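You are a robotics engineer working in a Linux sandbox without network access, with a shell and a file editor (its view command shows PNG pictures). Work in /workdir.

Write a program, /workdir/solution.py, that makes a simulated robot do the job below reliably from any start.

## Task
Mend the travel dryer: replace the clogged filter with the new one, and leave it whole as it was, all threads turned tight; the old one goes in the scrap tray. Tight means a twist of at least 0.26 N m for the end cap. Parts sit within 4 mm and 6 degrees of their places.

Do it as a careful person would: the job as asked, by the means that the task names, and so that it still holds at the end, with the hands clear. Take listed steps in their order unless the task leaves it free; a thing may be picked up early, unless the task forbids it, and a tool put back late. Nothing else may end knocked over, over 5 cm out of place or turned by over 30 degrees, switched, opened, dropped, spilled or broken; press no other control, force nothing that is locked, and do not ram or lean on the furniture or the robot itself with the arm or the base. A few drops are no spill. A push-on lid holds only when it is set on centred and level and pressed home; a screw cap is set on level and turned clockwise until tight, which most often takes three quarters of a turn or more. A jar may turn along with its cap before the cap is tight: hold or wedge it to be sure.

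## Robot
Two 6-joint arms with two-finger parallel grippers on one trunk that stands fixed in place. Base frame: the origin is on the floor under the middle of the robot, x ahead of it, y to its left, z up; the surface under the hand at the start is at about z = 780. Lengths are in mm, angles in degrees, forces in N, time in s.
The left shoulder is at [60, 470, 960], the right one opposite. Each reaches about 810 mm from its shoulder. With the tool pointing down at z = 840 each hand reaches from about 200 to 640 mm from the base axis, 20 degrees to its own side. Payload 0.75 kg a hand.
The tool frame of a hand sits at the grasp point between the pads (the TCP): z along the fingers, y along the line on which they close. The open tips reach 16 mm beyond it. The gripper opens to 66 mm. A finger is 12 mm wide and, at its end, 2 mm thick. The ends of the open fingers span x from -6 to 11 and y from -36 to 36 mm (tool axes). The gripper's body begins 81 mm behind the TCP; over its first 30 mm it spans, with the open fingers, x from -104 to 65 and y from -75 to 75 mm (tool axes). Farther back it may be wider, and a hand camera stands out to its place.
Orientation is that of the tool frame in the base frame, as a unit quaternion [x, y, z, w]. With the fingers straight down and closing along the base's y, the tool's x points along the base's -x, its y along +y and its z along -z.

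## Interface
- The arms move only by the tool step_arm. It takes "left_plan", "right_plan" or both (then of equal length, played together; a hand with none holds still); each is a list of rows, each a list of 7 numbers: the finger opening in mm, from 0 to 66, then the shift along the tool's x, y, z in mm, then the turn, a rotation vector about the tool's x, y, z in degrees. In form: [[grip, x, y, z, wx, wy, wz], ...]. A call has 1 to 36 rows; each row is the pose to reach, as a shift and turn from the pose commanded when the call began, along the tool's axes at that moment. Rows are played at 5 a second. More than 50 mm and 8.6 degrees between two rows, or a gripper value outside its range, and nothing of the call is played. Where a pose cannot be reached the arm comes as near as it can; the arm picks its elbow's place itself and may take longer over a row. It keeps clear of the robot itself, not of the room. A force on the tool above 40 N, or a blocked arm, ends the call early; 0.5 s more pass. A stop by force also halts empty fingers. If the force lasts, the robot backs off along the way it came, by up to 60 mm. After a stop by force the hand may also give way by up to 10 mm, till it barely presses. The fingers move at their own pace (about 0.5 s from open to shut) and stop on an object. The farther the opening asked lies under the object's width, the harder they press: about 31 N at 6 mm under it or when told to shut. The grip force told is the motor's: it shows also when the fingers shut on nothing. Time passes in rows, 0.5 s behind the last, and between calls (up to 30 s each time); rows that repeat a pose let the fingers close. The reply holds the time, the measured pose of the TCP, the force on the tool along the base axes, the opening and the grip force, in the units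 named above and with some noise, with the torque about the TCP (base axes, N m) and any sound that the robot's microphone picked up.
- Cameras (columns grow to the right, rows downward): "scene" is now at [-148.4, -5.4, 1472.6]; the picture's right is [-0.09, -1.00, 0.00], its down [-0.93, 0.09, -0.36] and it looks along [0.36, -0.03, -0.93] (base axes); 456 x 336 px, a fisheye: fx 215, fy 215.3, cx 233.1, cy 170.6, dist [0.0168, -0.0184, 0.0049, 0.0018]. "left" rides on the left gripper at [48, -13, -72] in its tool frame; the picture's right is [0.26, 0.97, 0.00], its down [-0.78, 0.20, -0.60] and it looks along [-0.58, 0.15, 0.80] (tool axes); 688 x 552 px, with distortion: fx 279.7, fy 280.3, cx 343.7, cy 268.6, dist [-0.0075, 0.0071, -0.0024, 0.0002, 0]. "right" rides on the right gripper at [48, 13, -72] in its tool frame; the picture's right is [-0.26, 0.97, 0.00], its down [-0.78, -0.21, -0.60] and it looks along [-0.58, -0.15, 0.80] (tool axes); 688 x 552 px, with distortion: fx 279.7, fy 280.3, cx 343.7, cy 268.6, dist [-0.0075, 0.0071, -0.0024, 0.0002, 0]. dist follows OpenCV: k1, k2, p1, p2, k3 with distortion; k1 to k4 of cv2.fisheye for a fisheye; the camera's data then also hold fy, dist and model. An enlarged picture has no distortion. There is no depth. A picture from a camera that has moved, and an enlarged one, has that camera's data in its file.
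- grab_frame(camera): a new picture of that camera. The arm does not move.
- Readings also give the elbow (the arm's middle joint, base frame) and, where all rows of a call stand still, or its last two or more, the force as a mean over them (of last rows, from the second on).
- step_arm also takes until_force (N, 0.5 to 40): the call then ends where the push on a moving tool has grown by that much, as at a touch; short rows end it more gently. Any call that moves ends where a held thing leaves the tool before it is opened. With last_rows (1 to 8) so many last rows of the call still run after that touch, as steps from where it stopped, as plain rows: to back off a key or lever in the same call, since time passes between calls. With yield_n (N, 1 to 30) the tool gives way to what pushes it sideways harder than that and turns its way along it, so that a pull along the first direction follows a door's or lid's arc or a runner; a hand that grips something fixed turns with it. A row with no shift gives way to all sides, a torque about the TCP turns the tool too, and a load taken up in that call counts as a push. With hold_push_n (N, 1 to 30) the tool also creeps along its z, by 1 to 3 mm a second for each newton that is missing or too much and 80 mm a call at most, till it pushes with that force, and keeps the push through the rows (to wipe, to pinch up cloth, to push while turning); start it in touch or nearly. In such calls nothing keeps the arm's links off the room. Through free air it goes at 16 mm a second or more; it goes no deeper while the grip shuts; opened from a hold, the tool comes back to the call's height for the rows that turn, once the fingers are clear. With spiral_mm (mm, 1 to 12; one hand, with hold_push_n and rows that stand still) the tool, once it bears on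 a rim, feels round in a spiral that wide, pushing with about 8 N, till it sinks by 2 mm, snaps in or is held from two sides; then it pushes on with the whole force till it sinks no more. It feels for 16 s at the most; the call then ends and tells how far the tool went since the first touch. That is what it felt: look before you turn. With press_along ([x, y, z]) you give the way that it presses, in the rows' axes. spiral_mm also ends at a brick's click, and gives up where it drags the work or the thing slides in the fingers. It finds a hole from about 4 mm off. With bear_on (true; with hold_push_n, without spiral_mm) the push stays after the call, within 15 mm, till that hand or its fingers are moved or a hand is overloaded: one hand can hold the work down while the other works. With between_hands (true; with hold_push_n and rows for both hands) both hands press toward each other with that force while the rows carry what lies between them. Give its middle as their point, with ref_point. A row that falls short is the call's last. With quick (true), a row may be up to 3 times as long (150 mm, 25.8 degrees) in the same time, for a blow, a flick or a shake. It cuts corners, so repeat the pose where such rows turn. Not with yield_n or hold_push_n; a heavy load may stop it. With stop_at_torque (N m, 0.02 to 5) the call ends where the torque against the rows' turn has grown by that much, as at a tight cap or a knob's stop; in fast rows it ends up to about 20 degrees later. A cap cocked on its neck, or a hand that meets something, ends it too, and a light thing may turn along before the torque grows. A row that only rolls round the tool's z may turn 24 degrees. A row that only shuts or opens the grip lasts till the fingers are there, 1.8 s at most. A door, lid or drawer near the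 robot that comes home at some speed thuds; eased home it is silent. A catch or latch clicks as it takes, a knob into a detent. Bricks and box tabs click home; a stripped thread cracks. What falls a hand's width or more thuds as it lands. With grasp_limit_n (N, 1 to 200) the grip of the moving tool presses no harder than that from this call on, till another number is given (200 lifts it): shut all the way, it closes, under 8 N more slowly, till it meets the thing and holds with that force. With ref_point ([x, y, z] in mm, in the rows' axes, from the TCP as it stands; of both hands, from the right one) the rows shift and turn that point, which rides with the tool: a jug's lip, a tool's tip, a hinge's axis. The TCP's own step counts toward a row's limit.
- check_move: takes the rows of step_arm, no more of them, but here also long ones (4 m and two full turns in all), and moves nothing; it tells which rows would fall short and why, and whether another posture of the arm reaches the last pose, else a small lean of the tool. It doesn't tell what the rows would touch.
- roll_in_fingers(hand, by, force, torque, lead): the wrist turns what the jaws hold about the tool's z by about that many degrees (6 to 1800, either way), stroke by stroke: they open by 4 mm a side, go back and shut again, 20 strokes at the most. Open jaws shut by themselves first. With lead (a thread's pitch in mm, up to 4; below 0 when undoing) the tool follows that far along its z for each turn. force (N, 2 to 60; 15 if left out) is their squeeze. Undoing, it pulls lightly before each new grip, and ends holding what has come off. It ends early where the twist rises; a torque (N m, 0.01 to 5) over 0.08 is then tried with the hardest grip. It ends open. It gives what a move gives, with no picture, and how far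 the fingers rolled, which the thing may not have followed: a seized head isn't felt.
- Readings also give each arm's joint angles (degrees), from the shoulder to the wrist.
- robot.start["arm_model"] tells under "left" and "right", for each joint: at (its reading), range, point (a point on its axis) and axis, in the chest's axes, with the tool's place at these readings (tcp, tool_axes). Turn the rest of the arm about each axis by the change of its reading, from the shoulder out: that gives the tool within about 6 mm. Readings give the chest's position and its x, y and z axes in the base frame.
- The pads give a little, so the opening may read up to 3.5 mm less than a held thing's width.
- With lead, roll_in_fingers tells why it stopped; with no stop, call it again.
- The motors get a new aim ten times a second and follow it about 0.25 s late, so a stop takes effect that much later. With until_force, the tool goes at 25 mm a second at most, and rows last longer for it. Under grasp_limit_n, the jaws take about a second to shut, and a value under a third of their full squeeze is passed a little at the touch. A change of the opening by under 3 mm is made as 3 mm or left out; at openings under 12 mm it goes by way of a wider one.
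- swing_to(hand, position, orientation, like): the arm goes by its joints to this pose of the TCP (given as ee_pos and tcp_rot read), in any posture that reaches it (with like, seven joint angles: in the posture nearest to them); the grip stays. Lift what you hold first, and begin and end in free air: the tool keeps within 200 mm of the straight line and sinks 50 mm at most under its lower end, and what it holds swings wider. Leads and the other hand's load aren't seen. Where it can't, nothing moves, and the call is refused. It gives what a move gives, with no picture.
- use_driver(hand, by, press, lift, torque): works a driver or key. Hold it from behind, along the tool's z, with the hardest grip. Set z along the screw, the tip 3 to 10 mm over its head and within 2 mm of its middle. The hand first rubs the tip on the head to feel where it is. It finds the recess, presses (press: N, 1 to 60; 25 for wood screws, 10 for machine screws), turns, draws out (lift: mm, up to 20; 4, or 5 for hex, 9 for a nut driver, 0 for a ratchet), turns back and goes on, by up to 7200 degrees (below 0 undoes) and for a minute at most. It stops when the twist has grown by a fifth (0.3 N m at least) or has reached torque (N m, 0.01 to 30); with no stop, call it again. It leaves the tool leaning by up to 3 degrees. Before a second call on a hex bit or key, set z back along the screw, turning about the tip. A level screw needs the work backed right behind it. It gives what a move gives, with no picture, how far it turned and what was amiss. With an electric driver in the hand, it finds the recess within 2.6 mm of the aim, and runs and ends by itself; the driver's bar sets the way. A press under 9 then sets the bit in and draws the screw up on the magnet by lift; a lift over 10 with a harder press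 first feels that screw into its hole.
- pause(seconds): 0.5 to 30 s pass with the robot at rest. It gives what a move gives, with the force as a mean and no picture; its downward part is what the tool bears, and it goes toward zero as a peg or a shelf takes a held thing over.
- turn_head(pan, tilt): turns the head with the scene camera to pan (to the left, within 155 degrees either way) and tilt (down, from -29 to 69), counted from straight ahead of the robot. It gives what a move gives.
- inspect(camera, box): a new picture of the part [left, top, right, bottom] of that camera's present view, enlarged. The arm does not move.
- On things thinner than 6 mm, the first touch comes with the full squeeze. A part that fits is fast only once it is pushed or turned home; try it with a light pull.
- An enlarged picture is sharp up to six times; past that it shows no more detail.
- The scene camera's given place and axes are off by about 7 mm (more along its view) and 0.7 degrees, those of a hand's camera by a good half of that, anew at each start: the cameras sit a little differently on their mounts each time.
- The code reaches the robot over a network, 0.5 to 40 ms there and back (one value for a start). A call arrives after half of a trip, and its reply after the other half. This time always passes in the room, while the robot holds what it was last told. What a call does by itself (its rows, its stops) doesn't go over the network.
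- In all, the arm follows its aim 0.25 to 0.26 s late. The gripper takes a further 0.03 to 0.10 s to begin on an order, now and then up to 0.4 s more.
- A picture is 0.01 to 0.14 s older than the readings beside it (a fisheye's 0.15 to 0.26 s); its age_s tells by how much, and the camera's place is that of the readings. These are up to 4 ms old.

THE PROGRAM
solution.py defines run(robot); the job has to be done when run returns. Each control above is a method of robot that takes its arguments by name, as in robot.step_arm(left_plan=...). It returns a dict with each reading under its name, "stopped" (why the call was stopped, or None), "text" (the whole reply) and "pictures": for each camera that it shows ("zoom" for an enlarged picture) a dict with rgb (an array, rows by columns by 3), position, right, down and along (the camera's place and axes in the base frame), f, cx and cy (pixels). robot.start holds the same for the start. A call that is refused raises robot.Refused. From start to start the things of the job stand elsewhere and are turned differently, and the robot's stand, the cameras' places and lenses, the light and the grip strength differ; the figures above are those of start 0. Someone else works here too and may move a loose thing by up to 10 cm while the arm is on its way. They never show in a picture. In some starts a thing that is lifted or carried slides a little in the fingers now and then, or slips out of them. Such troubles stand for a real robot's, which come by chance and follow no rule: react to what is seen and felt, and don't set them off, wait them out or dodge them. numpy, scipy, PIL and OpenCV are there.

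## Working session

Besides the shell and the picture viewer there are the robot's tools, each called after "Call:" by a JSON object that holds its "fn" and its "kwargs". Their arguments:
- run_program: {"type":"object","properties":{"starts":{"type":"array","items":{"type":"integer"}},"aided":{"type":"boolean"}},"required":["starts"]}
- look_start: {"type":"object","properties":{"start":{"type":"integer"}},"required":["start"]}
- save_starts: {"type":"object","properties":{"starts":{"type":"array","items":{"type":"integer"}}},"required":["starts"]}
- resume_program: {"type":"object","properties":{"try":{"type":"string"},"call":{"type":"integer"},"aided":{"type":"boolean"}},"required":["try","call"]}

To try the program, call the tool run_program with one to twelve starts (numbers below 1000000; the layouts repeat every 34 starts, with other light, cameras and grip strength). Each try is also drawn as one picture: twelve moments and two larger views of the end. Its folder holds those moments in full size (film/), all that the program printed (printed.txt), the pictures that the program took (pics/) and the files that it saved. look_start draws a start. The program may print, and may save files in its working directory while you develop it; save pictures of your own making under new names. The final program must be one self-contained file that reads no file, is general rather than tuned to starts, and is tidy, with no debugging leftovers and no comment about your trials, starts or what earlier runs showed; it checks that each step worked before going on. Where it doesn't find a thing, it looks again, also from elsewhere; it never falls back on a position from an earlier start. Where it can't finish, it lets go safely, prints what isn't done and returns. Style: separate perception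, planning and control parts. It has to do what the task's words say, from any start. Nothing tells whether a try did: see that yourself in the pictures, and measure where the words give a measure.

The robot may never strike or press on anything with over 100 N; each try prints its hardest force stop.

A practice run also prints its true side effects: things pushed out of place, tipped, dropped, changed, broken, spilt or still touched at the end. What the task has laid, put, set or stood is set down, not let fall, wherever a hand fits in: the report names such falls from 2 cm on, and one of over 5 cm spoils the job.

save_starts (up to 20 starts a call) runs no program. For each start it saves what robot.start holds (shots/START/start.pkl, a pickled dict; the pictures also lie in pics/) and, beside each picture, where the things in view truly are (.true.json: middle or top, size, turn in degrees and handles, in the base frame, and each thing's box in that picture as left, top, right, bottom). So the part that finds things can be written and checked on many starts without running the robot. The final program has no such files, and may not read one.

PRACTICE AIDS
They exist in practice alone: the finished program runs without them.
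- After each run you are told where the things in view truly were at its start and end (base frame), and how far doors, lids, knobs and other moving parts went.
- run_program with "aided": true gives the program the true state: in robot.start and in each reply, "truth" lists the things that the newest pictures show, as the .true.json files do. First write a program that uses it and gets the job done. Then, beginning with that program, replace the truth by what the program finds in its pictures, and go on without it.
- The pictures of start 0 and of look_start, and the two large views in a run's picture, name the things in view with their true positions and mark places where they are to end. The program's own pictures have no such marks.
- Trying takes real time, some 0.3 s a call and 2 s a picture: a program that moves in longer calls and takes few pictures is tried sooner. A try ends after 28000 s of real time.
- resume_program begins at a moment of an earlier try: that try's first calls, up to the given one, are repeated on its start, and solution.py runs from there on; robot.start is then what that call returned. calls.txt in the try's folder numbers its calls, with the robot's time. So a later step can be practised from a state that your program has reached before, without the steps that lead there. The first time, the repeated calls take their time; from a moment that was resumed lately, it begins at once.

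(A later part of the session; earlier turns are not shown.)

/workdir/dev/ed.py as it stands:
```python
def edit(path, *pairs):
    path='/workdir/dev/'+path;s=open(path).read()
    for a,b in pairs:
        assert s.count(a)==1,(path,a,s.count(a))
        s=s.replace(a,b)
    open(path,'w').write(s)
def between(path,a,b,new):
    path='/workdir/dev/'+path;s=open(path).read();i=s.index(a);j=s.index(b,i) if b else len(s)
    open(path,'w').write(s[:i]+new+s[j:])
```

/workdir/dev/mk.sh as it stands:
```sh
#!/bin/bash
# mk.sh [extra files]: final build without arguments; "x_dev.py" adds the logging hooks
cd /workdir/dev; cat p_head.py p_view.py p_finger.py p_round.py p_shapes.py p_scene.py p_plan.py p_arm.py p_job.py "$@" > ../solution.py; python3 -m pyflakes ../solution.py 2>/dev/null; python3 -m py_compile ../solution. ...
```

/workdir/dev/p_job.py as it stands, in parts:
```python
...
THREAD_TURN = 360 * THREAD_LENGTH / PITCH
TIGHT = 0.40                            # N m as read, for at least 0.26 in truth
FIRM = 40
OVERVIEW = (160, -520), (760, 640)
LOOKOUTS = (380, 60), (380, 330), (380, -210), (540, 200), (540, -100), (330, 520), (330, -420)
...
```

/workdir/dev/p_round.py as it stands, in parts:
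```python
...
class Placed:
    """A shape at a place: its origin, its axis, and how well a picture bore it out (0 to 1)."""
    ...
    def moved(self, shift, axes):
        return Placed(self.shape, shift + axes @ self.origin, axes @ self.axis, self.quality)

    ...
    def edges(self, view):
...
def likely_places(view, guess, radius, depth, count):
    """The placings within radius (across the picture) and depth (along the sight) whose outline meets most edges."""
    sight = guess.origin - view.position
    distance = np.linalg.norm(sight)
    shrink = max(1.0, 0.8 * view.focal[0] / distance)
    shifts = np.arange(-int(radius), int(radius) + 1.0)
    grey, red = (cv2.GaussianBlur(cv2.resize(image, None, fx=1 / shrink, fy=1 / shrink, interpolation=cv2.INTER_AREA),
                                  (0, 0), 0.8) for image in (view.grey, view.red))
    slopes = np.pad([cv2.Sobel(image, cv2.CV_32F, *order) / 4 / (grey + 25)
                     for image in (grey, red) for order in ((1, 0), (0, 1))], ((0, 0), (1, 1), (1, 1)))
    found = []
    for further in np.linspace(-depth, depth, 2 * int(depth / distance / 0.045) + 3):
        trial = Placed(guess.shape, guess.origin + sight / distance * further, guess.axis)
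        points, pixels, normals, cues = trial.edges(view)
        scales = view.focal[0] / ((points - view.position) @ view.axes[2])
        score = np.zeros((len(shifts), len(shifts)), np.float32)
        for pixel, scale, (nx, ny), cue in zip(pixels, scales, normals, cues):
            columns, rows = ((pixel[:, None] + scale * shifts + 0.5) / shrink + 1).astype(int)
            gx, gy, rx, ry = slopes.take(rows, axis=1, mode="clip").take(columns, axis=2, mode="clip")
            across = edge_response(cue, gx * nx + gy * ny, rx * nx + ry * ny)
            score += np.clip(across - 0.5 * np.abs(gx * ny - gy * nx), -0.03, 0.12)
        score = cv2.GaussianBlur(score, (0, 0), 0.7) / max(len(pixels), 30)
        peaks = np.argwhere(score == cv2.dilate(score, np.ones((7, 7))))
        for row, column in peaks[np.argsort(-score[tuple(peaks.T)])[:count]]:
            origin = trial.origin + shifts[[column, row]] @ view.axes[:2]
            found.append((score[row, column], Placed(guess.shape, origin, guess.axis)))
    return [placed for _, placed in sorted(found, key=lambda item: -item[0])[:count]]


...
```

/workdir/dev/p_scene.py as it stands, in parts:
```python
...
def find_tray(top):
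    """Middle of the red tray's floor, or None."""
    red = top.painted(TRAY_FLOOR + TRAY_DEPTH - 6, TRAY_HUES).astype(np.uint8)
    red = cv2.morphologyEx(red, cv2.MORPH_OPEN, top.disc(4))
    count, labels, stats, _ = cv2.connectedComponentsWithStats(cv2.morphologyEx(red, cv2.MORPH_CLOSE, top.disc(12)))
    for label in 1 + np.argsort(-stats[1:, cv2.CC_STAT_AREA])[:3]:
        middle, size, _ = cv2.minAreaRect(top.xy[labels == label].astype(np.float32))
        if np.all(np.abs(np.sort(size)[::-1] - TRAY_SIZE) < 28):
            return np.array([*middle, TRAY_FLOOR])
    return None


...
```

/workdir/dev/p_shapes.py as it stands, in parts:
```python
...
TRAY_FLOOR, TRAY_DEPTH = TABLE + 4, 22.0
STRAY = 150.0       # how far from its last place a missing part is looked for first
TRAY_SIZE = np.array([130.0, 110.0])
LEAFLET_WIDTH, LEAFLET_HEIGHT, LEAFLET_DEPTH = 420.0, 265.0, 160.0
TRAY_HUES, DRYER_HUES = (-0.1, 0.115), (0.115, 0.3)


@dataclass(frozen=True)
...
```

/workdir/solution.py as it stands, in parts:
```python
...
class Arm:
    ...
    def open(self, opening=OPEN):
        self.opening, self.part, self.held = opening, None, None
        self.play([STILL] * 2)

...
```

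```bash
cd /workdir/dev; python3 - <<'E'
exec(open('ed.py').read())
edit('p_round.py',
 ("trial = Placed(guess.shape, guess.origin + sight","moved = Placed(guess.shape, guess.origin + sight"),
 ("trial.edges(view)","moved.edges(view)"),("origin = trial.origin","origin = moved.origin"))
edit('p_job.py',("# N m as read, for at least 0.26 in truth","# N m as read: the 0.26 asked for, with a margin for the wrist's friction"),
 ("FIRM = 40\n","FIRM = 40                               # squeeze for loosening and tightening\n"))
edit('p_scene.py',("count, labels, stats, _ = cv2","_, labels, stats, _ = cv2"))
edit('p_shapes.py',("STRAY = 150.0       # how far from its last place a missing part is looked for first\n",""),
 ("TRAY_HUES, DRYER_HUES = (-0.1, 0.115), (0.115, 0.3)\n","TRAY_HUES, DRYER_HUES = (-0.1, 0.115), (0.115, 0.3)\nSTRAY = 150.0                           # how far round its last place a missing part is looked for first\n"))
E
cd ..; dev/mk.sh; awk 'length>120' solution.py | wc -l; grep -n -i -E "truth|pickle|debug|trial" solution.py; tail -4 solution.py
```

```text
0


def run(robot):
    Job(robot).do()
```

Call:
{"fn": "run_program", "kwargs": {"starts": [1043,1046,1047,1048,1049,1050,1051,1052,1053,1038,1045,1022]}}

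```text
start 1043: the program ran to its end; ended at 524 s after 370 calls; force stops 0; side effects: none; picture: runs/042_start1043/film.png
truly, at the start (base frame, mm): dryer stand middle [337.0, -6.0, 838.0], turned -115.0 degrees; cordless travel dryer middle [328.0, -25.0, 872.0], turned -115.0 degrees; new filter middle [349.0, 181.0, 799.0], turned -92.0 degrees; mesh cover middle [353.0, 30.0, 932.0], turned -115.0 degrees; end cap middle [353.0, 30.0, 952.0], turned -115.0 degrees; scrap tray top [297.0, -257.0, 784.0], turned -92.0 degrees; filter board middle [349.0, 181.0, 784.0], turned -92.0 degrees; scrap tray middle [297.0, -257.0, 793.0], turned -92.0 degrees; dryer leaflet middle [620.0, -60.0, 913.0], turned -104.0 degrees
truly, at the end (base frame, mm): dryer stand middle [337.0, -7.0, 838.0], turned -114.0 degrees; cordless travel dryer middle [328.0, -25.0, 872.0], turned -115.0 degrees; mesh cover middle [353.0, 29.0, 932.0], turned -114.0 degrees; end cap middle [354.0, 30.0, 952.0], turned -117.0 degrees; clogged filter middle [296.0, -260.0, 795.0], turned -161.0 degrees; scrap tray top [297.0, -257.0, 784.0], turned -92.0 degrees; scrap tray middle [297.0, -257.0, 793.0], turned -92.0 degrees; filter board middle [349.0, 181.0, 784.0], turned -92.0 degrees; tail comb middle [245.0, -620.0, 759.0], turned -82.0 degrees; hairbrush middle [563.0, 436.0, 796.0], turned 9.0 degrees; hair clump middle [635.0, 448.0, 816.0]; hairbrush middle [574.0, 290.0, 796.0], turned 1.0 degrees; hair clump middle [646.0, 292.0, 814.0]
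The dryer is mended.

start 1046: the program ran to its end; ended at 614 s after 405 calls; force stops 0; side effects: none; picture: runs/042_start1046/film.png
truly, at the start (base frame, mm): dryer stand middle [329.0, -35.0, 838.0], turned -100.0 degrees; cordless travel dryer middle [326.0, -56.0, 872.0], turned -100.0 degrees; new filter middle [312.0, 176.0, 799.0], turned -60.0 degrees; mesh cover middle [336.0, 4.0, 932.0], turned -100.0 degrees; end cap middle [336.0, 4.0, 952.0], turned -100.0 degrees; scrap tray top [321.0, -248.0, 784.0], turned -94.0 degrees; scrap tray middle [321.0, -248.0, 793.0], turned -94.0 degrees; filter board middle [312.0, 176.0, 784.0], turned -60.0 degrees
truly, at the end (base frame, mm): dryer stand middle [329.0, -35.0, 838.0], turned -100.0 degrees; cordless travel dryer middle [325.0, -56.0, 872.0], turned -101.0 degrees; new filter middle [337.0, 3.0, 931.0], turned -62.0 degrees; mesh cover middle [336.0, 3.0, 932.0], turned -103.0 degrees; end cap middle [337.0, 3.0, 952.0], turned -107.0 degrees; clogged filter middle [320.0, -251.0, 795.0], turned -123.0 degrees; scrap tray top [321.0, -248.0, 784.0], turned -94.0 degrees; scrap tray middle [321.0, -248.0, 793.0], turned -94.0 degrees; filter board middle [312.0, 176.0, 784.0], turned -60.0 degrees; tail comb middle [245.0, -620.0, 759.0], turned -82.0 degrees; hairbrush middle [563.0, 436.0, 796.0], turned 9.0 degrees; hair clump middle [635.0, 448.0, 816.0]; hairbrush middle [574.0, 290.0, 796.0], turned 1.0 degrees; hair clump middle [646.0, 292.0, 814.0]
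The dryer is mended.

start 1047: the program ran to its end; ended at 488 s after 344 calls; force stops 0; side effects: none; picture: runs/042_start1047/film.png
truly, at the start (base frame, mm): dryer stand middle [386.0, 166.0, 838.0], turned -81.0 degrees; cordless travel dryer middle [389.0, 146.0, 872.0], turned -81.0 degrees; new filter middle [387.0, 335.0, 799.0], turned -102.0 degrees; mesh cover middle [380.0, 205.0, 932.0], turned -81.0 degrees; end cap middle [380.0, 205.0, 952.0], turned -81.0 degrees; scrap tray top [354.0, -66.0, 784.0], turned -95.0 degrees; filter board middle [387.0, 335.0, 784.0], turned -102.0 degrees; tail comb middle [295.0, -470.0, 759.0], turned -82.0 degrees
truly, at the end (base frame, mm): dryer stand middle [386.0, 166.0, 838.0], turned -82.0 degrees; cordless travel dryer middle [388.0, 146.0, 872.0], turned -82.0 degrees; mesh cover middle [380.0, 206.0, 932.0], turned -98.0 degrees; end cap middle [380.0, 205.0, 952.0], turned -87.0 degrees; clogged filter middle [354.0, -67.0, 795.0], turned -74.0 degrees; scrap tray top [354.0, -66.0, 784.0], turned -95.0 degrees; filter board middle [387.0, 335.0, 784.0], turned -102.0 degrees; tail comb middle [295.0, -470.0, 759.0], turned -82.0 degrees; scrap tray middle [354.0, -66.0, 793.0], turned -95.0 degrees
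truly, parts that move: sideboard top drawer slides from 0 (shut) to 400 (open) mm: 0 at the start, 0 to 0 on the way, 0 at the end; sideboard right door turns from 0 (shut) to 88 (open) degrees: 0 at the start, 0 to 0 on the way, 0 at the end
The dryer is mended.

start 1048: the program ran to its end; ended at 570 s after 394 calls; force stops 0; side effects: none; picture: runs/042_start1048/film.png
truly, at the start (base frame, mm): dryer stand middle [293.0, 76.0, 838.0], turned -88.0 degrees; cordless travel dryer middle [294.0, 55.0, 872.0], turned -88.0 degrees; new filter middle [292.0, 281.0, 799.0], turned -83.0 degrees; mesh cover middle [292.0, 116.0, 932.0], turned -88.0 degrees; end cap middle [292.0, 116.0, 952.0], turned -88.0 degrees; scrap tray top [313.0, -133.0, 784.0], turned -68.0 degrees; scrap tray middle [313.0, -133.0, 793.0], turned -68.0 degrees; filter board middle [292.0, 281.0, 784.0], turned -83.0 degrees; dryer leaflet middle [633.0, 26.0, 913.0], turned -97.0 degrees
truly, at the end (base frame, mm): dryer stand middle [293.0, 76.0, 838.0], turned -88.0 degrees; cordless travel dryer middle [294.0, 55.0, 872.0], turned -88.0 degrees; new filter middle [292.0, 116.0, 931.0], turned -102.0 degrees; mesh cover middle [291.0, 116.0, 932.0], turned -48.0 degrees; end cap middle [292.0, 116.0, 952.0], turned -91.0 degrees; clogged filter middle [305.0, -138.0, 795.0], turned -77.0 degrees; scrap tray top [309.0, -133.0, 784.0], turned -69.0 degrees; filter board middle [292.0, 281.0, 784.0], turned -83.0 degrees; tail comb middle [245.0, -520.0, 759.0], turned -82.0 degrees; scrap tray middle [309.0, -133.0, 793.0], turned -69.0 degrees; hairbrush middle [574.0, 390.0, 796.0], turned 1.0 degrees; hairbrush middle [563.0, 536.0, 796.0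], turned 9.0 degrees; hair clump middle [646.0, 392.0, 814.0]; sideboard top drawer middle [392.0, 502.0, 640.0], slid to 0.0 (shut 0.0, open 400.0); hair clump middle [635.0, 548.0, 816.0]
truly, parts that move: sideboard top drawer slides from 0 (shut) to 400 (open) mm: 0 at the start, 0 to 0 on the way, 0 at the end
Trouble: the mesh cover isn't where it was.
The dryer is mended.

start 1049: the program ran to its end; ended at 489 s after 351 calls; force stops 0; side effects: none; picture: runs/042_start1049/film.png
truly, at the start (base frame, mm): dryer stand middle [338.0, 107.0, 838.0], turned -49.0 degrees; cordless travel dryer middle [352.0, 92.0, 872.0], turned -49.0 degrees; new filter middle [328.0, 283.0, 799.0], turned -70.0 degrees; mesh cover middle [312.0, 138.0, 932.0], turned -49.0 degrees; end cap middle [312.0, 138.0, 952.0], turned -49.0 degrees; scrap tray top [298.0, -115.0, 784.0], turned -72.0 degrees; scrap tray middle [298.0, -115.0, 793.0], turned -72.0 degrees; dryer leaflet middle [623.0, 9.0, 913.0], turned -97.0 degrees; filter board middle [328.0, 283.0, 784.0], turned -70.0 degrees
truly, at the end (base frame, mm): dryer stand middle [338.0, 107.0, 838.0], turned -49.0 degrees; cordless travel dryer middle [352.0, 92.0, 872.0], turned -50.0 degrees; mesh cover middle [312.0, 138.0, 932.0], turned -45.0 degrees; end cap middle [312.0, 138.0, 952.0], turned -49.0 degrees; clogged filter middle [296.0, -119.0, 795.0], turned -64.0 degrees; scrap tray top [298.0, -115.0, 784.0], turned -72.0 degrees; filter board middle [328.0, 283.0, 784.0], turned -70.0 degrees; tail comb middle [245.0, -520.0, 759.0], turned -82.0 degrees; scrap tray middle [298.0, -115.0, 793.0], turned -72.0 degrees; hairbrush middle [574.0, 390.0, 796.0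], turned 1.0 degrees; hairbrush middle [563.0, 536.0, 796.0], turned 9.0 degrees; hair clump middle [646.0, 392.0, 814.0]; sideboard top drawer middle [392.0, 502.0, 640.0], slid to 0.0 (shut 0.0, open 400.0); hair clump middle [635.0, 548.0, 816.0]
truly, parts that move: sideboard top drawer slides from 0 (shut) to 400 (open) mm: 0 at the start, 0 to 0 on the way, 0 at the end
The dryer is mended.

start 1050: the program ran to its end; ended at 542 s after 380 calls; force stops 0; side effects: none; picture: runs/042_start1050/film.png
truly, at the start (base frame, mm): dryer stand middle [455.0, 70.0, 838.0], turned -55.0 degrees; cordless travel dryer middle [467.0, 53.0, 872.0], turned -55.0 degrees; new filter middle [421.0, 272.0, 799.0], turned -116.0 degrees; mesh cover middle [432.0, 102.0, 932.0], turned -55.0 degrees; end cap middle [432.0, 102.0, 952.0], turned -55.0 degrees; scrap tray top [420.0, -155.0, 784.0], turned -85.0 degrees; filter board middle [421.0, 272.0, 784.0], turned -116.0 degrees; scrap tray middle [420.0, -155.0, 793.0], turned -85.0 degrees
truly, at the end (base frame, mm): dryer stand middle [455.0, 70.0, 838.0], turned -55.0 degrees; cordless travel dryer middle [467.0, 52.0, 872.0], turned -55.0 degrees; mesh cover middle [434.0, 102.0, 932.0], turned -102.0 degrees; end cap middle [432.0, 102.0, 952.0], turned -57.0 degrees; clogged filter middle [418.0, -149.0, 795.0], turned -72.0 degrees; scrap tray top [419.0, -154.0, 784.0], turned -85.0 degrees; filter board middle [421.0, 272.0, 784.0], turned -116.0 degrees; tail comb middle [345.0, -520.0, 759.0], turned -82.0 degrees; scrap tray middle [419.0, -154.0, 793.0], turned -85.0 degrees
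truly, parts that move: sideboard top drawer slides from 0 (shut) to 400 (open) mm: 0 at the start, 0 to 0 on the way, 0 at the end; sideboard middle drawer slides from 0 (shut) to 400 (open) mm: 0 at the start, 0 to 0 on the way, 0 at the end; sideboard right door turns from 0 (shut) to 88 (open) degrees: 0 at the start, 0 to 0 on the way, 0 at the end
Trouble: the mesh cover isn't where it was.
The dryer is mended.

start 1051: the program ran to its end; ended at 587 s after 412 calls; force stops 0; side effects: none; picture: runs/042_start1051/film.png
truly, at the start (base frame, mm): dryer stand middle [439.0, 54.0, 838.0], turned -117.0 degrees; cordless travel dryer middle [430.0, 35.0, 872.0], turned -117.0 degrees; new filter middle [340.0, 222.0, 799.0], turned -89.0 degrees; mesh cover middle [457.0, 89.0, 932.0], turned -117.0 degrees; end cap middle [457.0, 89.0, 952.0], turned -117.0 degrees; scrap tray top [351.0, -179.0, 784.0], turned -126.0 degrees; filter board middle [340.0, 222.0, 784.0], turned -89.0 degrees; scrap tray middle [351.0, -179.0, 793.0], turned -126.0 degrees; hairbrush middle [624.0, 340.0, 796.0], turned 1.0 degrees
truly, at the end (base frame, mm): dryer stand middle [440.0, 54.0, 838.0], turned -117.0 degrees; cordless travel dryer middle [430.0, 35.0, 872.0], turned -117.0 degrees; mesh cover middle [457.0, 88.0, 932.0], turned -117.0 degrees; end cap middle [458.0, 88.0, 952.0], turned -87.0 degrees; clogged filter middle [341.0, -176.0, 795.0], turned -154.0 degrees; scrap tray top [349.0, -174.0, 784.0], turned -127.0 degrees; filter board middle [340.0, 222.0, 784.0], turned -89.0 degrees; scrap tray middle [349.0, -174.0, 793.0], turned -127.0 degrees; tail comb middle [295.0, -570.0, 759.0], turned -82.0 degrees
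truly, parts that move: sideboard top drawer slides from 0 (shut) to 400 (open) mm: 0 at the start, 0 to 0 on the way, 0 at the end; sideboard right door turns from 0 (shut) to 88 (open) degrees: 0 at the start, 0 to 0 on the way, 0 at the end
The dryer is mended.

start 1052: the program ran to its end; ended at 472 s after 338 calls; force stops 0; side effects: none; picture: runs/042_start1052/film.png
truly, at the start (base frame, mm): dryer stand middle [340.0, 108.0, 838.0], turned -57.0 degrees; cordless travel dryer middle [351.0, 90.0, 872.0], turned -57.0 degrees; new filter middle [340.0, 290.0, 799.0], turned -82.0 degrees; mesh cover middle [318.0, 141.0, 932.0], turned -57.0 degrees; end cap middle [318.0, 141.0, 952.0], turned -57.0 degrees; scrap tray top [340.0, -122.0, 784.0], turned -87.0 degrees; filter board middle [340.0, 290.0, 784.0], turned -82.0 degrees; tail comb middle [245.0, -520.0, 759.0], turned -82.0 degrees
truly, at the end (base frame, mm): dryer stand middle [340.0, 108.0, 838.0], turned -57.0 degrees; cordless travel dryer middle [351.0, 90.0, 872.0], turned -58.0 degrees; mesh cover middle [318.0, 140.0, 932.0], turned -59.0 degrees; end cap middle [319.0, 141.0, 952.0], turned -62.0 degrees; clogged filter middle [341.0, -117.0, 795.0], turned -70.0 degrees; scrap tray top [340.0, -122.0, 784.0], turned -87.0 degrees; filter board middle [340.0, 290.0, 784.0], turned -82.0 degrees; tail comb middle [245.0, -520.0, 759.0], turned -82.0 degrees; scrap tray middle [340.0, -122.0, 793.0], turned -87.0 degrees; hairbrush middle [574.0, 390.0, 796.0], turned 1.0 degrees; hairbrush middle [563.0, 536.0, 796.0], turned 9.0 degrees; hair clump middle [646.0, 392.0, 814.0]; sideboard top drawer middle [392.0, 502.0, 640.0], slid to 0.0 (shut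 0.0, open 400.0); hair clump middle [635.0, 548.0, 816.0]
truly, parts that move: sideboard top drawer slides from 0 (shut) to 400 (open) mm: 0 at the start, 0 to 0 on the way, 0 at the end
The dryer is mended.

start 1053: the program ran to its end; ended at 549 s after 391 calls; force stops 0; side effects: none; picture: runs/042_start1053/film.png
truly, at the start (base frame, mm): dryer stand middle [378.0, 72.0, 838.0], turned -43.0 degrees; cordless travel dryer middle [393.0, 58.0, 872.0], turned -43.0 degrees; new filter middle [284.0, 274.0, 799.0], turned -96.0 degrees; mesh cover middle [349.0, 100.0, 932.0], turned -43.0 degrees; end cap middle [349.0, 99.0, 952.0], turned -43.0 degrees; scrap tray top [332.0, -118.0, 784.0], turned -90.0 degrees; scrap tray middle [332.0, -118.0, 793.0], turned -90.0 degrees; filter board middle [284.0, 274.0, 784.0], turned -96.0 degrees; hairbrush middle [574.0, 390.0, 796.0], turned 1.0 degrees; hair clump middle [646.0, 392.0, 814.0]; hairbrush middle [563.0, 536.0, 796.0], turned 9.0 degrees; hair clump middle [635.0, 548.0, 816.0]
truly, at the end (base frame, mm): dryer stand middle [378.0, 72.0, 838.0], turned -43.0 degrees; cordless travel dryer middle [393.0, 57.0, 872.0], turned -44.0 degrees; mesh cover middle [350.0, 100.0, 932.0], turned -37.0 degrees; end cap middle [350.0, 99.0, 952.0], turned -49.0 degrees; clogged filter middle [332.0, -124.0, 795.0], turned -57.0 degrees; scrap tray top [332.0, -118.0, 784.0], turned -90.0 degrees; filter board middle [284.0, 274.0, 784.0], turned -96.0 degrees; tail comb middle [245.0, -520.0, 759.0], turned -82.0 degrees; scrap tray middle [332.0, -118.0, 793.0], turned -90.0 degrees; hairbrush middle [574.0, 390.0, 796.0], turned 1.0 degrees; hairbrush middle [563.0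, 536.0, 796.0], turned 9.0 degrees; hair clump middle [646.0, 392.0, 814.0]; sideboard top drawer middle [392.0, 502.0, 640.0], slid to 0.0 (shut 0.0, open 400.0)
truly, parts that move: sideboard top drawer slides from 0 (shut) to 400 (open) mm: 0 at the start, 0 to 0 on the way, 0 at the end
Trouble: the mesh cover isn't where it was.
The dryer is mended.

start 1038: the program ran to its end; ended at 510 s after 357 calls; force stops 0; side effects: none; picture: runs/042_start1038/film.png
truly, at the start (base frame, mm): dryer stand middle [406.0, 71.0, 838.0], turned -95.0 degrees; cordless travel dryer middle [405.0, 51.0, 872.0], turned -95.0 degrees; new filter middle [329.0, 252.0, 799.0], turned -123.0 degrees; mesh cover middle [409.0, 111.0, 932.0], turned -95.0 degrees; end cap middle [409.0, 111.0, 952.0], turned -95.0 degrees; scrap tray top [307.0, -123.0, 784.0], turned -90.0 degrees; scrap tray middle [307.0, -123.0, 793.0], turned -90.0 degrees; filter board middle [329.0, 252.0, 784.0], turned -123.0 degrees; dryer leaflet middle [634.0, 17.0, 913.0], turned -98.0 degrees
truly, at the end (base frame, mm): dryer stand middle [406.0, 71.0, 838.0], turned -95.0 degrees; cordless travel dryer middle [405.0, 50.0, 872.0], turned -95.0 degrees; mesh cover middle [411.0, 111.0, 932.0], turned -96.0 degrees; end cap middle [410.0, 111.0, 952.0], turned -100.0 degrees; clogged filter middle [307.0, -124.0, 795.0], turned -100.0 degrees; scrap tray top [307.0, -123.0, 784.0], turned -90.0 degrees; filter board middle [329.0, 252.0, 784.0], turned -123.0 degrees; tail comb middle [245.0, -520.0, 759.0], turned -82.0 degrees; scrap tray middle [307.0, -123.0, 793.0], turned -90.0 degrees; hairbrush middle [574.0, 390.0, 796.0], turned 1.0 degrees;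 hairbrush middle [563.0, 536.0, 796.0], turned 9.0 degrees; hair clump middle [646.0, 392.0, 814.0]; sideboard top drawer middle [392.0, 502.0, 640.0], slid to 0.0 (shut 0.0, open 400.0); hair clump middle [635.0, 548.0, 816.0]
truly, parts that move: sideboard top drawer slides from 0 (shut) to 400 (open) mm: 0 at the start, 0 to 0 on the way, 0 at the end
The dryer is mended.

start 1045: the program ran to its end; ended at 542 s after 366 calls; force stops 0; side effects: none; picture: runs/042_start1045/film.png
truly, at the start (base frame, mm): dryer stand middle [346.0, -47.0, 838.0], turned -88.0 degrees; cordless travel dryer middle [347.0, -68.0, 872.0], turned -88.0 degrees; new filter middle [327.0, 139.0, 799.0], turned -94.0 degrees; mesh cover middle [344.0, -7.0, 932.0], turned -88.0 degrees; end cap middle [344.0, -7.0, 952.0], turned -88.0 degrees; scrap tray top [313.0, -282.0, 784.0], turned -105.0 degrees; filter board middle [327.0, 139.0, 784.0], turned -94.0 degrees; scrap tray middle [313.0, -282.0, 793.0], turned -105.0 degrees
truly, at the end (base frame, mm): dryer stand middle [346.0, -47.0, 838.0], turned -88.0 degrees; cordless travel dryer middle [347.0, -68.0, 872.0], turned -88.0 degrees; new filter middle [345.0, -8.0, 931.0], turned -122.0 degrees; mesh cover middle [344.0, -9.0, 932.0], turned -63.0 degrees; end cap middle [345.0, -8.0, 952.0], turned -84.0 degrees; clogged filter middle [311.0, -282.0, 795.0], turned -140.0 degrees; scrap tray top [313.0, -282.0, 784.0], turned -105.0 degrees; scrap tray middle [313.0, -282.0, 793.0], turned -105.0 degrees; filter board middle [327.0, 139.0, 784.0], turned -94.0 degrees; hairbrush middle [563.0, 386.0, 796.0], turned 9.0 degrees; tail comb middle [245.0, -670.0, 759.0], turned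 -82.0 degrees; hair clump middle [635.0, 398.0, 816.0]; hairbrush middle [574.0, 240.0, 796.0], turned 1.0 degrees
The dryer is mended.

start 1022: the program ran to its end; ended at 870 s after 585 calls; force stops 0; side effects: none; picture: runs/042_start1022/film.png
truly, at the start (base frame, mm): dryer stand middle [321.0, 34.0, 838.0], turned -83.0 degrees; cordless travel dryer middle [323.0, 14.0, 872.0], turned -83.0 degrees; new filter middle [316.0, 223.0, 799.0], turned -76.0 degrees; mesh cover middle [316.0, 73.0, 932.0], turned -83.0 degrees; end cap middle [316.0, 73.0, 952.0], turned -83.0 degrees; scrap tray top [319.0, -218.0, 784.0], turned -89.0 degrees; scrap tray middle [319.0, -218.0, 793.0], turned -89.0 degrees; filter board middle [316.0, 223.0, 784.0], turned -76.0 degrees
truly, at the end (base frame, mm): dryer stand middle [321.0, 34.0, 838.0], turned -83.0 degrees; cordless travel dryer middle [323.0, 13.0, 872.0], turned -83.0 degrees; mesh cover middle [315.0, 74.0, 932.0], turned -169.0 degrees; end cap middle [363.0, -97.0, 788.0], turned 150.0 degrees; clogged filter middle [325.0, -217.0, 795.0], turned -145.0 degrees; scrap tray top [318.0, -218.0, 784.0], turned -89.0 degrees; filter board middle [316.0, 223.0, 784.0], turned -76.0 degrees; scrap tray middle [318.0, -218.0, 793.0], turned -89.0 degrees; tail comb middle [245.0, -570.0, 759.0], turned -82.0 degrees; hairbrush middle [563.0, 486.0, 796.0], turned 9.0 degrees; hairbrush middle [574.0, 340.0, 796.0], turned 1.0 degrees; hair clump middle [635.0, 498.0, 816.0]; hair clump middle [646.0, 342.0, 814.0]
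Trouble: the end cap isn't seen on its thread.
Trouble: the end cap isn't on the dryer.
Trouble: the mesh cover isn't on the dryer.
Trouble: the end cap isn't where it was.
Trouble: the fingers don't get round the end cap.
Trouble: no hand can turn the end cap.
Trouble: no hand can turn the end cap.
Trouble: no hand can turn the end cap.
Trouble: no hand can turn the end cap.
Trouble: no hand can turn the end cap.
Trouble: no hand can turn the end cap.
Trouble: no hand can turn the end cap.
Not done: the end cap isn't fitted; the end cap isn't tight.
```

```bash
cd /workdir; cp solution.py dev/final_042.py; d=runs/042_start1022; ls $d/pics | grep png | tr '\n' ' '; echo; sed -n '1,3p' $d/calls.txt | cut -c1-200; grep -n "turn_head" $d/calls.txt | cut -c1-100
```

```text
000_left.png 000_right.png 000_scene.png 008_scene.png 009_zoom.png 010_zoom.png 011_zoom.png 012_left.png 013_right.png 017_zoom.png 022_zoom.png 026_zoom.png 034_zoom.png 044_zoom.png 052_zoom.png 067_zoom.png 074_zoom.png 081_zoom.png 084_zoom.png 088_zoom.png 093_zoom.png 100_scene.png 101_zoom.png 102_zoom.png 103_zoom.png 106_zoom.png 112_scene.png 113_zoom.png 114_zoom.png 115_zoom.png 118_zoom.png 119_zoom.png 123_zoom.png 132_zoom.png 150_zoom.png 154_zoom.png 161_zoom.png 167_zoom.png 173_scene.png 174_zoom.png 175_zoom.png 176_zoom.png 179_zoom.png 180_zoom.png 184_zoom.png 191_left.png 198_right.png 204_left.png 211_right.png 219_left.png 225_right.png 232_zoom.png 237_zoom.png 241_zoom.png 250_zoom.png 272_zoom.png 276_zoom.png 277_right.png 284_zoom.png 290_zoom.png 294_zoom.png 300_zoom.png 309_zoom.png 313_zoom.png 320_zoom.png 333_zoom.png 336_zoom.png 339_zoom.png 343_zoom.png 349_zoom.png 358_zoom.png 362_zoom.png 370_zoom.png 383_zoom.png 386_zoom.png 389_zoom.png 393_zoom.png 397_scene.png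 398_zoom.png 399_zoom.png 400_zoom.png 403_left.png 406_zoom.png 414_right.png 421_zoom.png 426_left.png 429_zoom.png 436_right.png 443_zoom.png 448_zoom.png 453_left.png 460_right.png 467_zoom.png 473_right.png 480_left.png 487_zoom.png 493_left.png 500_right.png 507_zoom.png 512_zoom.png 519_right.png 526_left.png 533_zoom.png 540_left.png 543_zoom.png 550_right.png 554_zoom.png 560_zoom.png 563_zoom.png 569_zoom.png 599_scene.png 600_zoom.png 601_zoom.png 602_zoom.png 604_scene.png 605_zoom.png 606_zoom.png 607_zoom.png 609_scene.png 610_zoom.png 611_zoom.png 612_zoom.png 614_scene.png 615_zoom.png 616_zoom.png 617_zoom.png 619_scene.png 620_zoom.png 621_zoom.png 622_zoom.png 624_scene.png 625_zoom.png 626_zoom.png 627_zoom.png 629_scene.png 630_zoom.png 631_zoom.png 632_zoom.png 
1 2.2 s step_arm
2 3.1 s step_arm
3 4.6 s step_arm
6:6 9.6 s turn_head
81:81 142.4 s turn_head
92:92 163.5 s turn_head
147:147 239.5 s turn_head
357:357 542.3 s turn_head
551:551 849.2 s turn_head
556:556 852.6 s turn_head
561:561 856.0 s turn_head
566:566 859.4 s turn_head
571:571 862.9 s turn_head
576:576 866.3 s turn_head
581:581 869.7 s turn_head
```

View /workdir/runs/042_start1022/film.png

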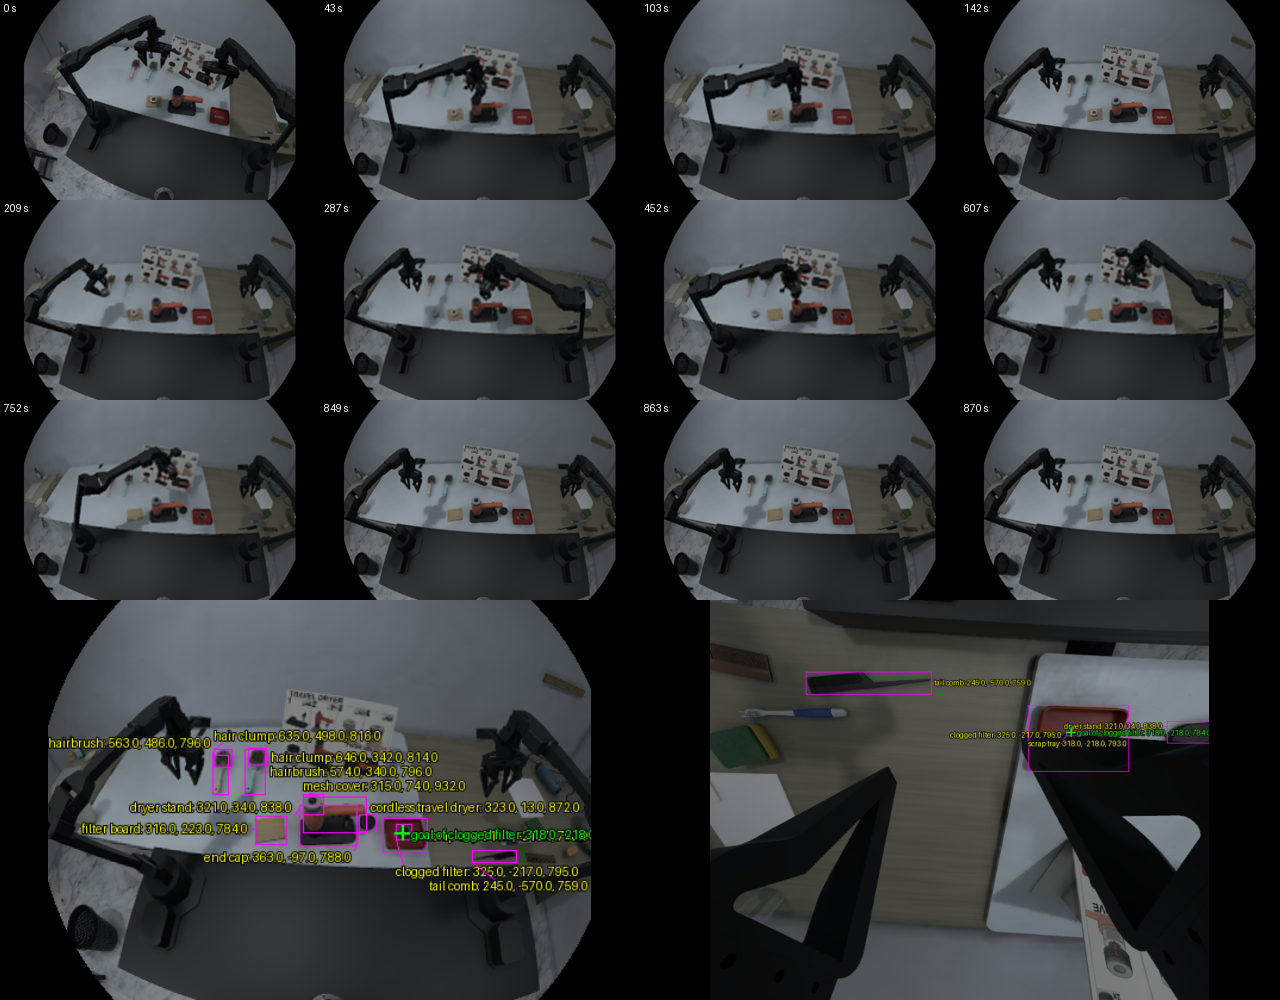

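```bash
cd /workdir; d=runs/042_start1022; sed -n '20,82p' $d/calls.txt | cut -c1-120 | paste - - - - ; python3 - <<'E'
from PIL import Image
d='/workdir/runs/042_start1022/pics/'
n=['026','034','044','052','067','074','081','084','088','093','106','118']
W,H=400,320
m=Image.new('RGB',(W*4,H*3))
from PIL import ImageDraw
for i,k in enumerate(n):
    a=Image.open(d+k+'_zoom.png').convert('RGB').resize((W,H)); a=a.point(lambda v:int(255*(v/255)**0.6)); ImageDraw.Draw(a).text((4,4),k,fill=(255,255,0)); m.paste(a,(i%4*W,i//4*H))
m.save('/tmp/v.png')
E
```

```text
20 32.8 s step_arm	21 33.7 s step_arm	22 33.7 s inspect	23 42.9 s step_arm
24 43.8 s step_arm	25 44.8 s step_arm	26 45.7 s step_arm	27 46.6 s step_arm
28 47.5 s step_arm	29 47.5 s inspect	30 49.0 s step_arm	31 49.9 s step_arm
32 50.9 s step_arm	33 51.8 s step_arm	34 52.7 s step_arm	35 53.6 s step_arm
36 55.9 s step_arm	37 55.9 s inspect	38 57.4 s step_arm	39 59.3 s step_arm
40 66.4 s step_arm	41 68.4 s step_arm	42 72.3 s step_arm	43 72.3 s inspect
44 73.6 s step_arm	45 74.5 s step_arm	46 75.5 s step_arm	47 76.4 s step_arm
48 77.3 s step_arm	49 78.2 s step_arm	50 79.1 s step_arm	51 80.4 s step_arm
52 88.1 s step_arm	53 89.2 s step_arm	54 93.2 s step_arm	55 93.2 s inspect
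56 95.0 s step_arm	57 102.8 s step_arm	58 104.7 s step_arm	59 108.6 s step_arm
60 108.6 s inspect	61 110.1 s step_arm	62 117.8 s step_arm	63 118.8 s step_arm
64 119.7 s step_arm	65 120.6 s step_arm	66 120.6 s inspect	67 122.4 s step_arm
68 123.3 s step_arm	69 123.3 s inspect	70 125.1 s step_arm	71 126.0 s step_arm
72 126.0 s inspect	73 128.1 s step_arm	74 129.6 s step_arm	75 133.5 s step_arm
76 133.5 s inspect	77 135.3 s step_arm	78 137.6 s step_arm	79 140.5 s step_arm
80 141.4 s step_arm	81 142.4 s turn_head	82 142.4 s grab_frame	
```

View /tmp/v.png

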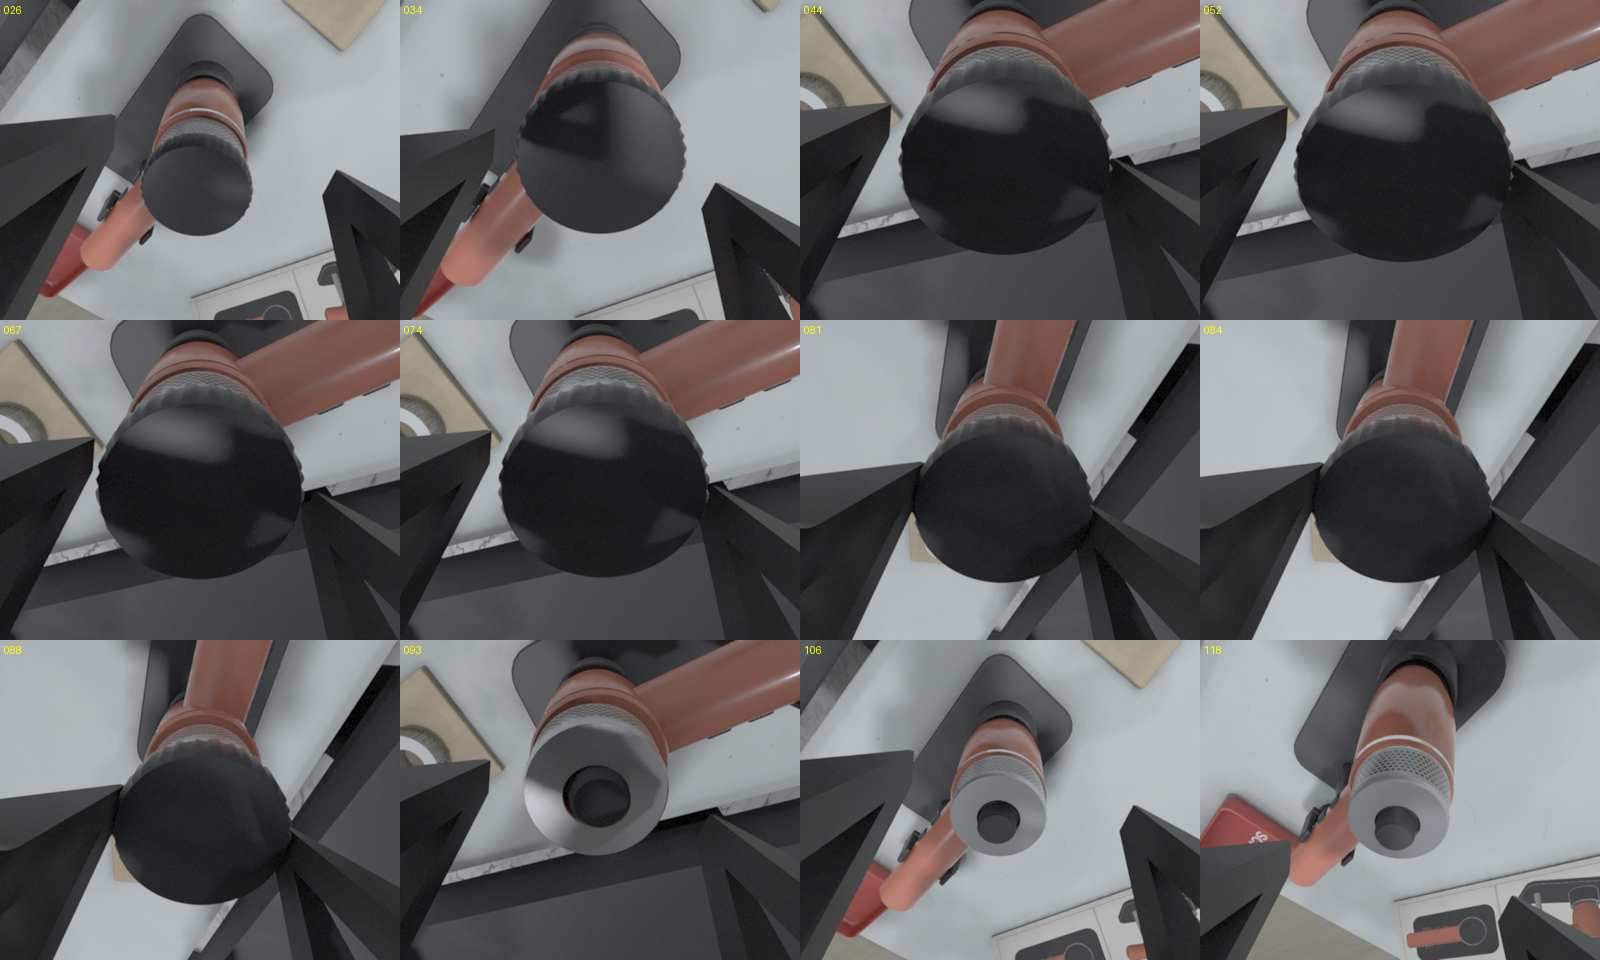

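```bash
cd /workdir; dev/mk.sh x_dev.py
```

```text
(no output)
```

Call:
{"fn": "run_program", "kwargs": {"starts": [1022], "aided": true}}

```text
start 1022: the program ran to its end; ended at 510 s after 376 calls; force stops 0; side effects: none; picture: runs/043_start1022/film.png
truly, at the start (base frame, mm): dryer stand middle [321.0, 34.0, 838.0], turned -83.0 degrees; cordless travel dryer middle [323.0, 14.0, 872.0], turned -83.0 degrees; new filter middle [316.0, 223.0, 799.0], turned -76.0 degrees; mesh cover middle [316.0, 73.0, 932.0], turned -83.0 degrees; end cap middle [316.0, 73.0, 952.0], turned -83.0 degrees; scrap tray top [319.0, -218.0, 784.0], turned -89.0 degrees; scrap tray middle [319.0, -218.0, 793.0], turned -89.0 degrees; filter board middle [316.0, 223.0, 784.0], turned -76.0 degrees
truly, at the end (base frame, mm): dryer stand middle [321.0, 34.0, 838.0], turned -83.0 degrees; cordless travel dryer middle [323.0, 14.0, 872.0], turned -83.0 degrees; new filter middle [316.0, 74.0, 931.0], turned -94.0 degrees; mesh cover middle [316.0, 73.0, 932.0], turned -101.0 degrees; end cap middle [316.0, 74.0, 952.0], turned -86.0 degrees; clogged filter middle [322.0, -216.0, 795.0], turned -135.0 degrees; scrap tray top [317.0, -213.0, 784.0], turned -89.0 degrees; filter board middle [316.0, 223.0, 784.0], turned -76.0 degrees; scrap tray middle [317.0, -213.0, 793.0], turned -89.0 degrees; tail comb middle [245.0, -570.0, 759.0], turned -82.0 degrees; hairbrush middle [563.0, 486.0, 796.0], turned 9.0 degrees; hairbrush middle [574.0, 340.0, 796.0], turned 1.0 degrees; hair clump middle [635.0, 498.0, 816.0]; hair clump middle [646.0, 342.0, 814.0]
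The dryer is mended.
```

```bash
cd /workdir; grep -E "stays|screwed" runs/043_start1022/dev.txt | head -20 | cut -c1-200; cat runs/042_start1022/pics/081_zoom.json; echo; cat runs/042_start1022/pics/084_zoom.json; echo; sed -n 1,40p dev/ov.py; python3 - <<'E'
from PIL import Image, ImageDraw
d='/workdir/runs/042_start1022/pics/'
n=['119_zoom','123_zoom','167_zoom','179_zoom','180_zoom','184_zoom','543_zoom','550_right','554_zoom','560_zoom','563_zoom','569_zoom']
W,H=400,320
m=Image.new('RGB',(W*4,H*3))
for i,k in enumerate(n):
    a=Image.open(d+k+'.png').convert('RGB').resize((W,H)); a=a.point(lambda v:int(255*(v/255)**0.6)); ImageDraw.Draw(a).text((4,4),k,fill=(255,255,0)); m.paste(a,(i%4*W,i//4*H))
m.save('/tmp/v.png')
E
```

```text
 38  screwed 1056 slant 0.1
 39  screwed 770 slant 0.3
 51  screwed 461 slant 0.1
 56  screwed 151 slant 0.2
 61  screwed -158 slant 0.0
 65    #14 dryer_stays q0.46 [320.4  77.6 920.1] d [-0.3 -1.6  0.2] tilt [-0.7  0.2] tool [ 0.5 -0.2 57.1] [-0.3  0.8]
 65    #14 dryer_stays q0.27 [320.1  78.1 931. ] d [0.2 0.1 0.4] tilt [-0.3 -0.2] tool [-0.1 -0.  46.2] [0.2 0.4]
 65   stays 0.20 cap[315,74,965]/74/1 cov[315,73,932]/-82/0 new[316,223,799]/-76/0 dry[323,13,872]/-82/0
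325  screwed 89 slant 0.4
338  screwed 398 slant 0.3
343  screwed 707 slant 0.1
348  screwed 1016 slant 0.3
360  screwed 1086 slant 0.2
365   screwed 1087 slant 0.3
366   screwed 1087 slant 0.4
367   screwed 1088 slant 0.3
{"position": [342.3, 31.6, 1044.8], "right": [-0.9178, -0.397, 0.0021], "down": [-0.3086, 0.7168, 0.6253], "along": [-0.2497, 0.5732, -0.7804], "f": 474.0, "cx": 340.2, "cy": 374.9, "age_s": 0.032}
{"position": [342.1, 31.0, 1048.3], "right": [-0.921, -0.3895, 0.0023], "down": [-0.3029, 0.72, 0.6243], "along": [-0.2448, 0.5743, -0.7812], "f": 472.5, "cx": 339.4, "cy": 375.4, "age_s": 0.032}
"""ov.py RUNDIR scale cols idx... : overlays of logged fits -> /tmp/v.png"""
exec(open('/workdir/dev/tl.py').read())
def undump(d): return Placed(Shape(d['rims'],d['walls'],d['solids']),d['origin'],d['axis'],d['q'])
def logview(e):
    return View(e['pic'],*e['view']) if 'view' in e else View(e['pic'])
def blockers(f): return [undump(b) if isinstance(b,dict) else Fingers(*b) for b in f['blockers']]
def draw(e,s,txt=''):
    v=logview(e);im=overlay(v,[],s=s,txt=txt+' '+' '.join('%s %.2f'%(f['who'][4:],f['fit']['q']) for f in e['fits']))
    for f in e['fits']:
        v.blockers=blockers(f);P,u,n,c=undump(f['fit']).edges(v)
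        if not len(P): continue
        o,ct=find_edges(v,u,n,c,2)
        for x,oo,cc in zip(u,o,ct): cv2.circle(im,tuple(np.round(((x+.5)*s-.5)*16).astype(int)),12,(0,255,0) if abs(oo)<1 and cc>.04 else (255,0,255),-1,cv2.LINE_AA,4)
    return im
def load(r): return pickle.load(open(glob.glob(f'/workdir/runs/{r}/log.pkl')[0],'rb'))
if __name__=='__main__' and len(sys.argv)>3:
    ims=[];L=load(sys.argv[1])
    for a in sys.argv[4:]:
        if ':' in a: r,a=a.split(':');L=load(r)
        ims.append(draw(L[int(a)],float(sys.argv[2]),a))
    mont(ims,int(sys.argv[3]))
```

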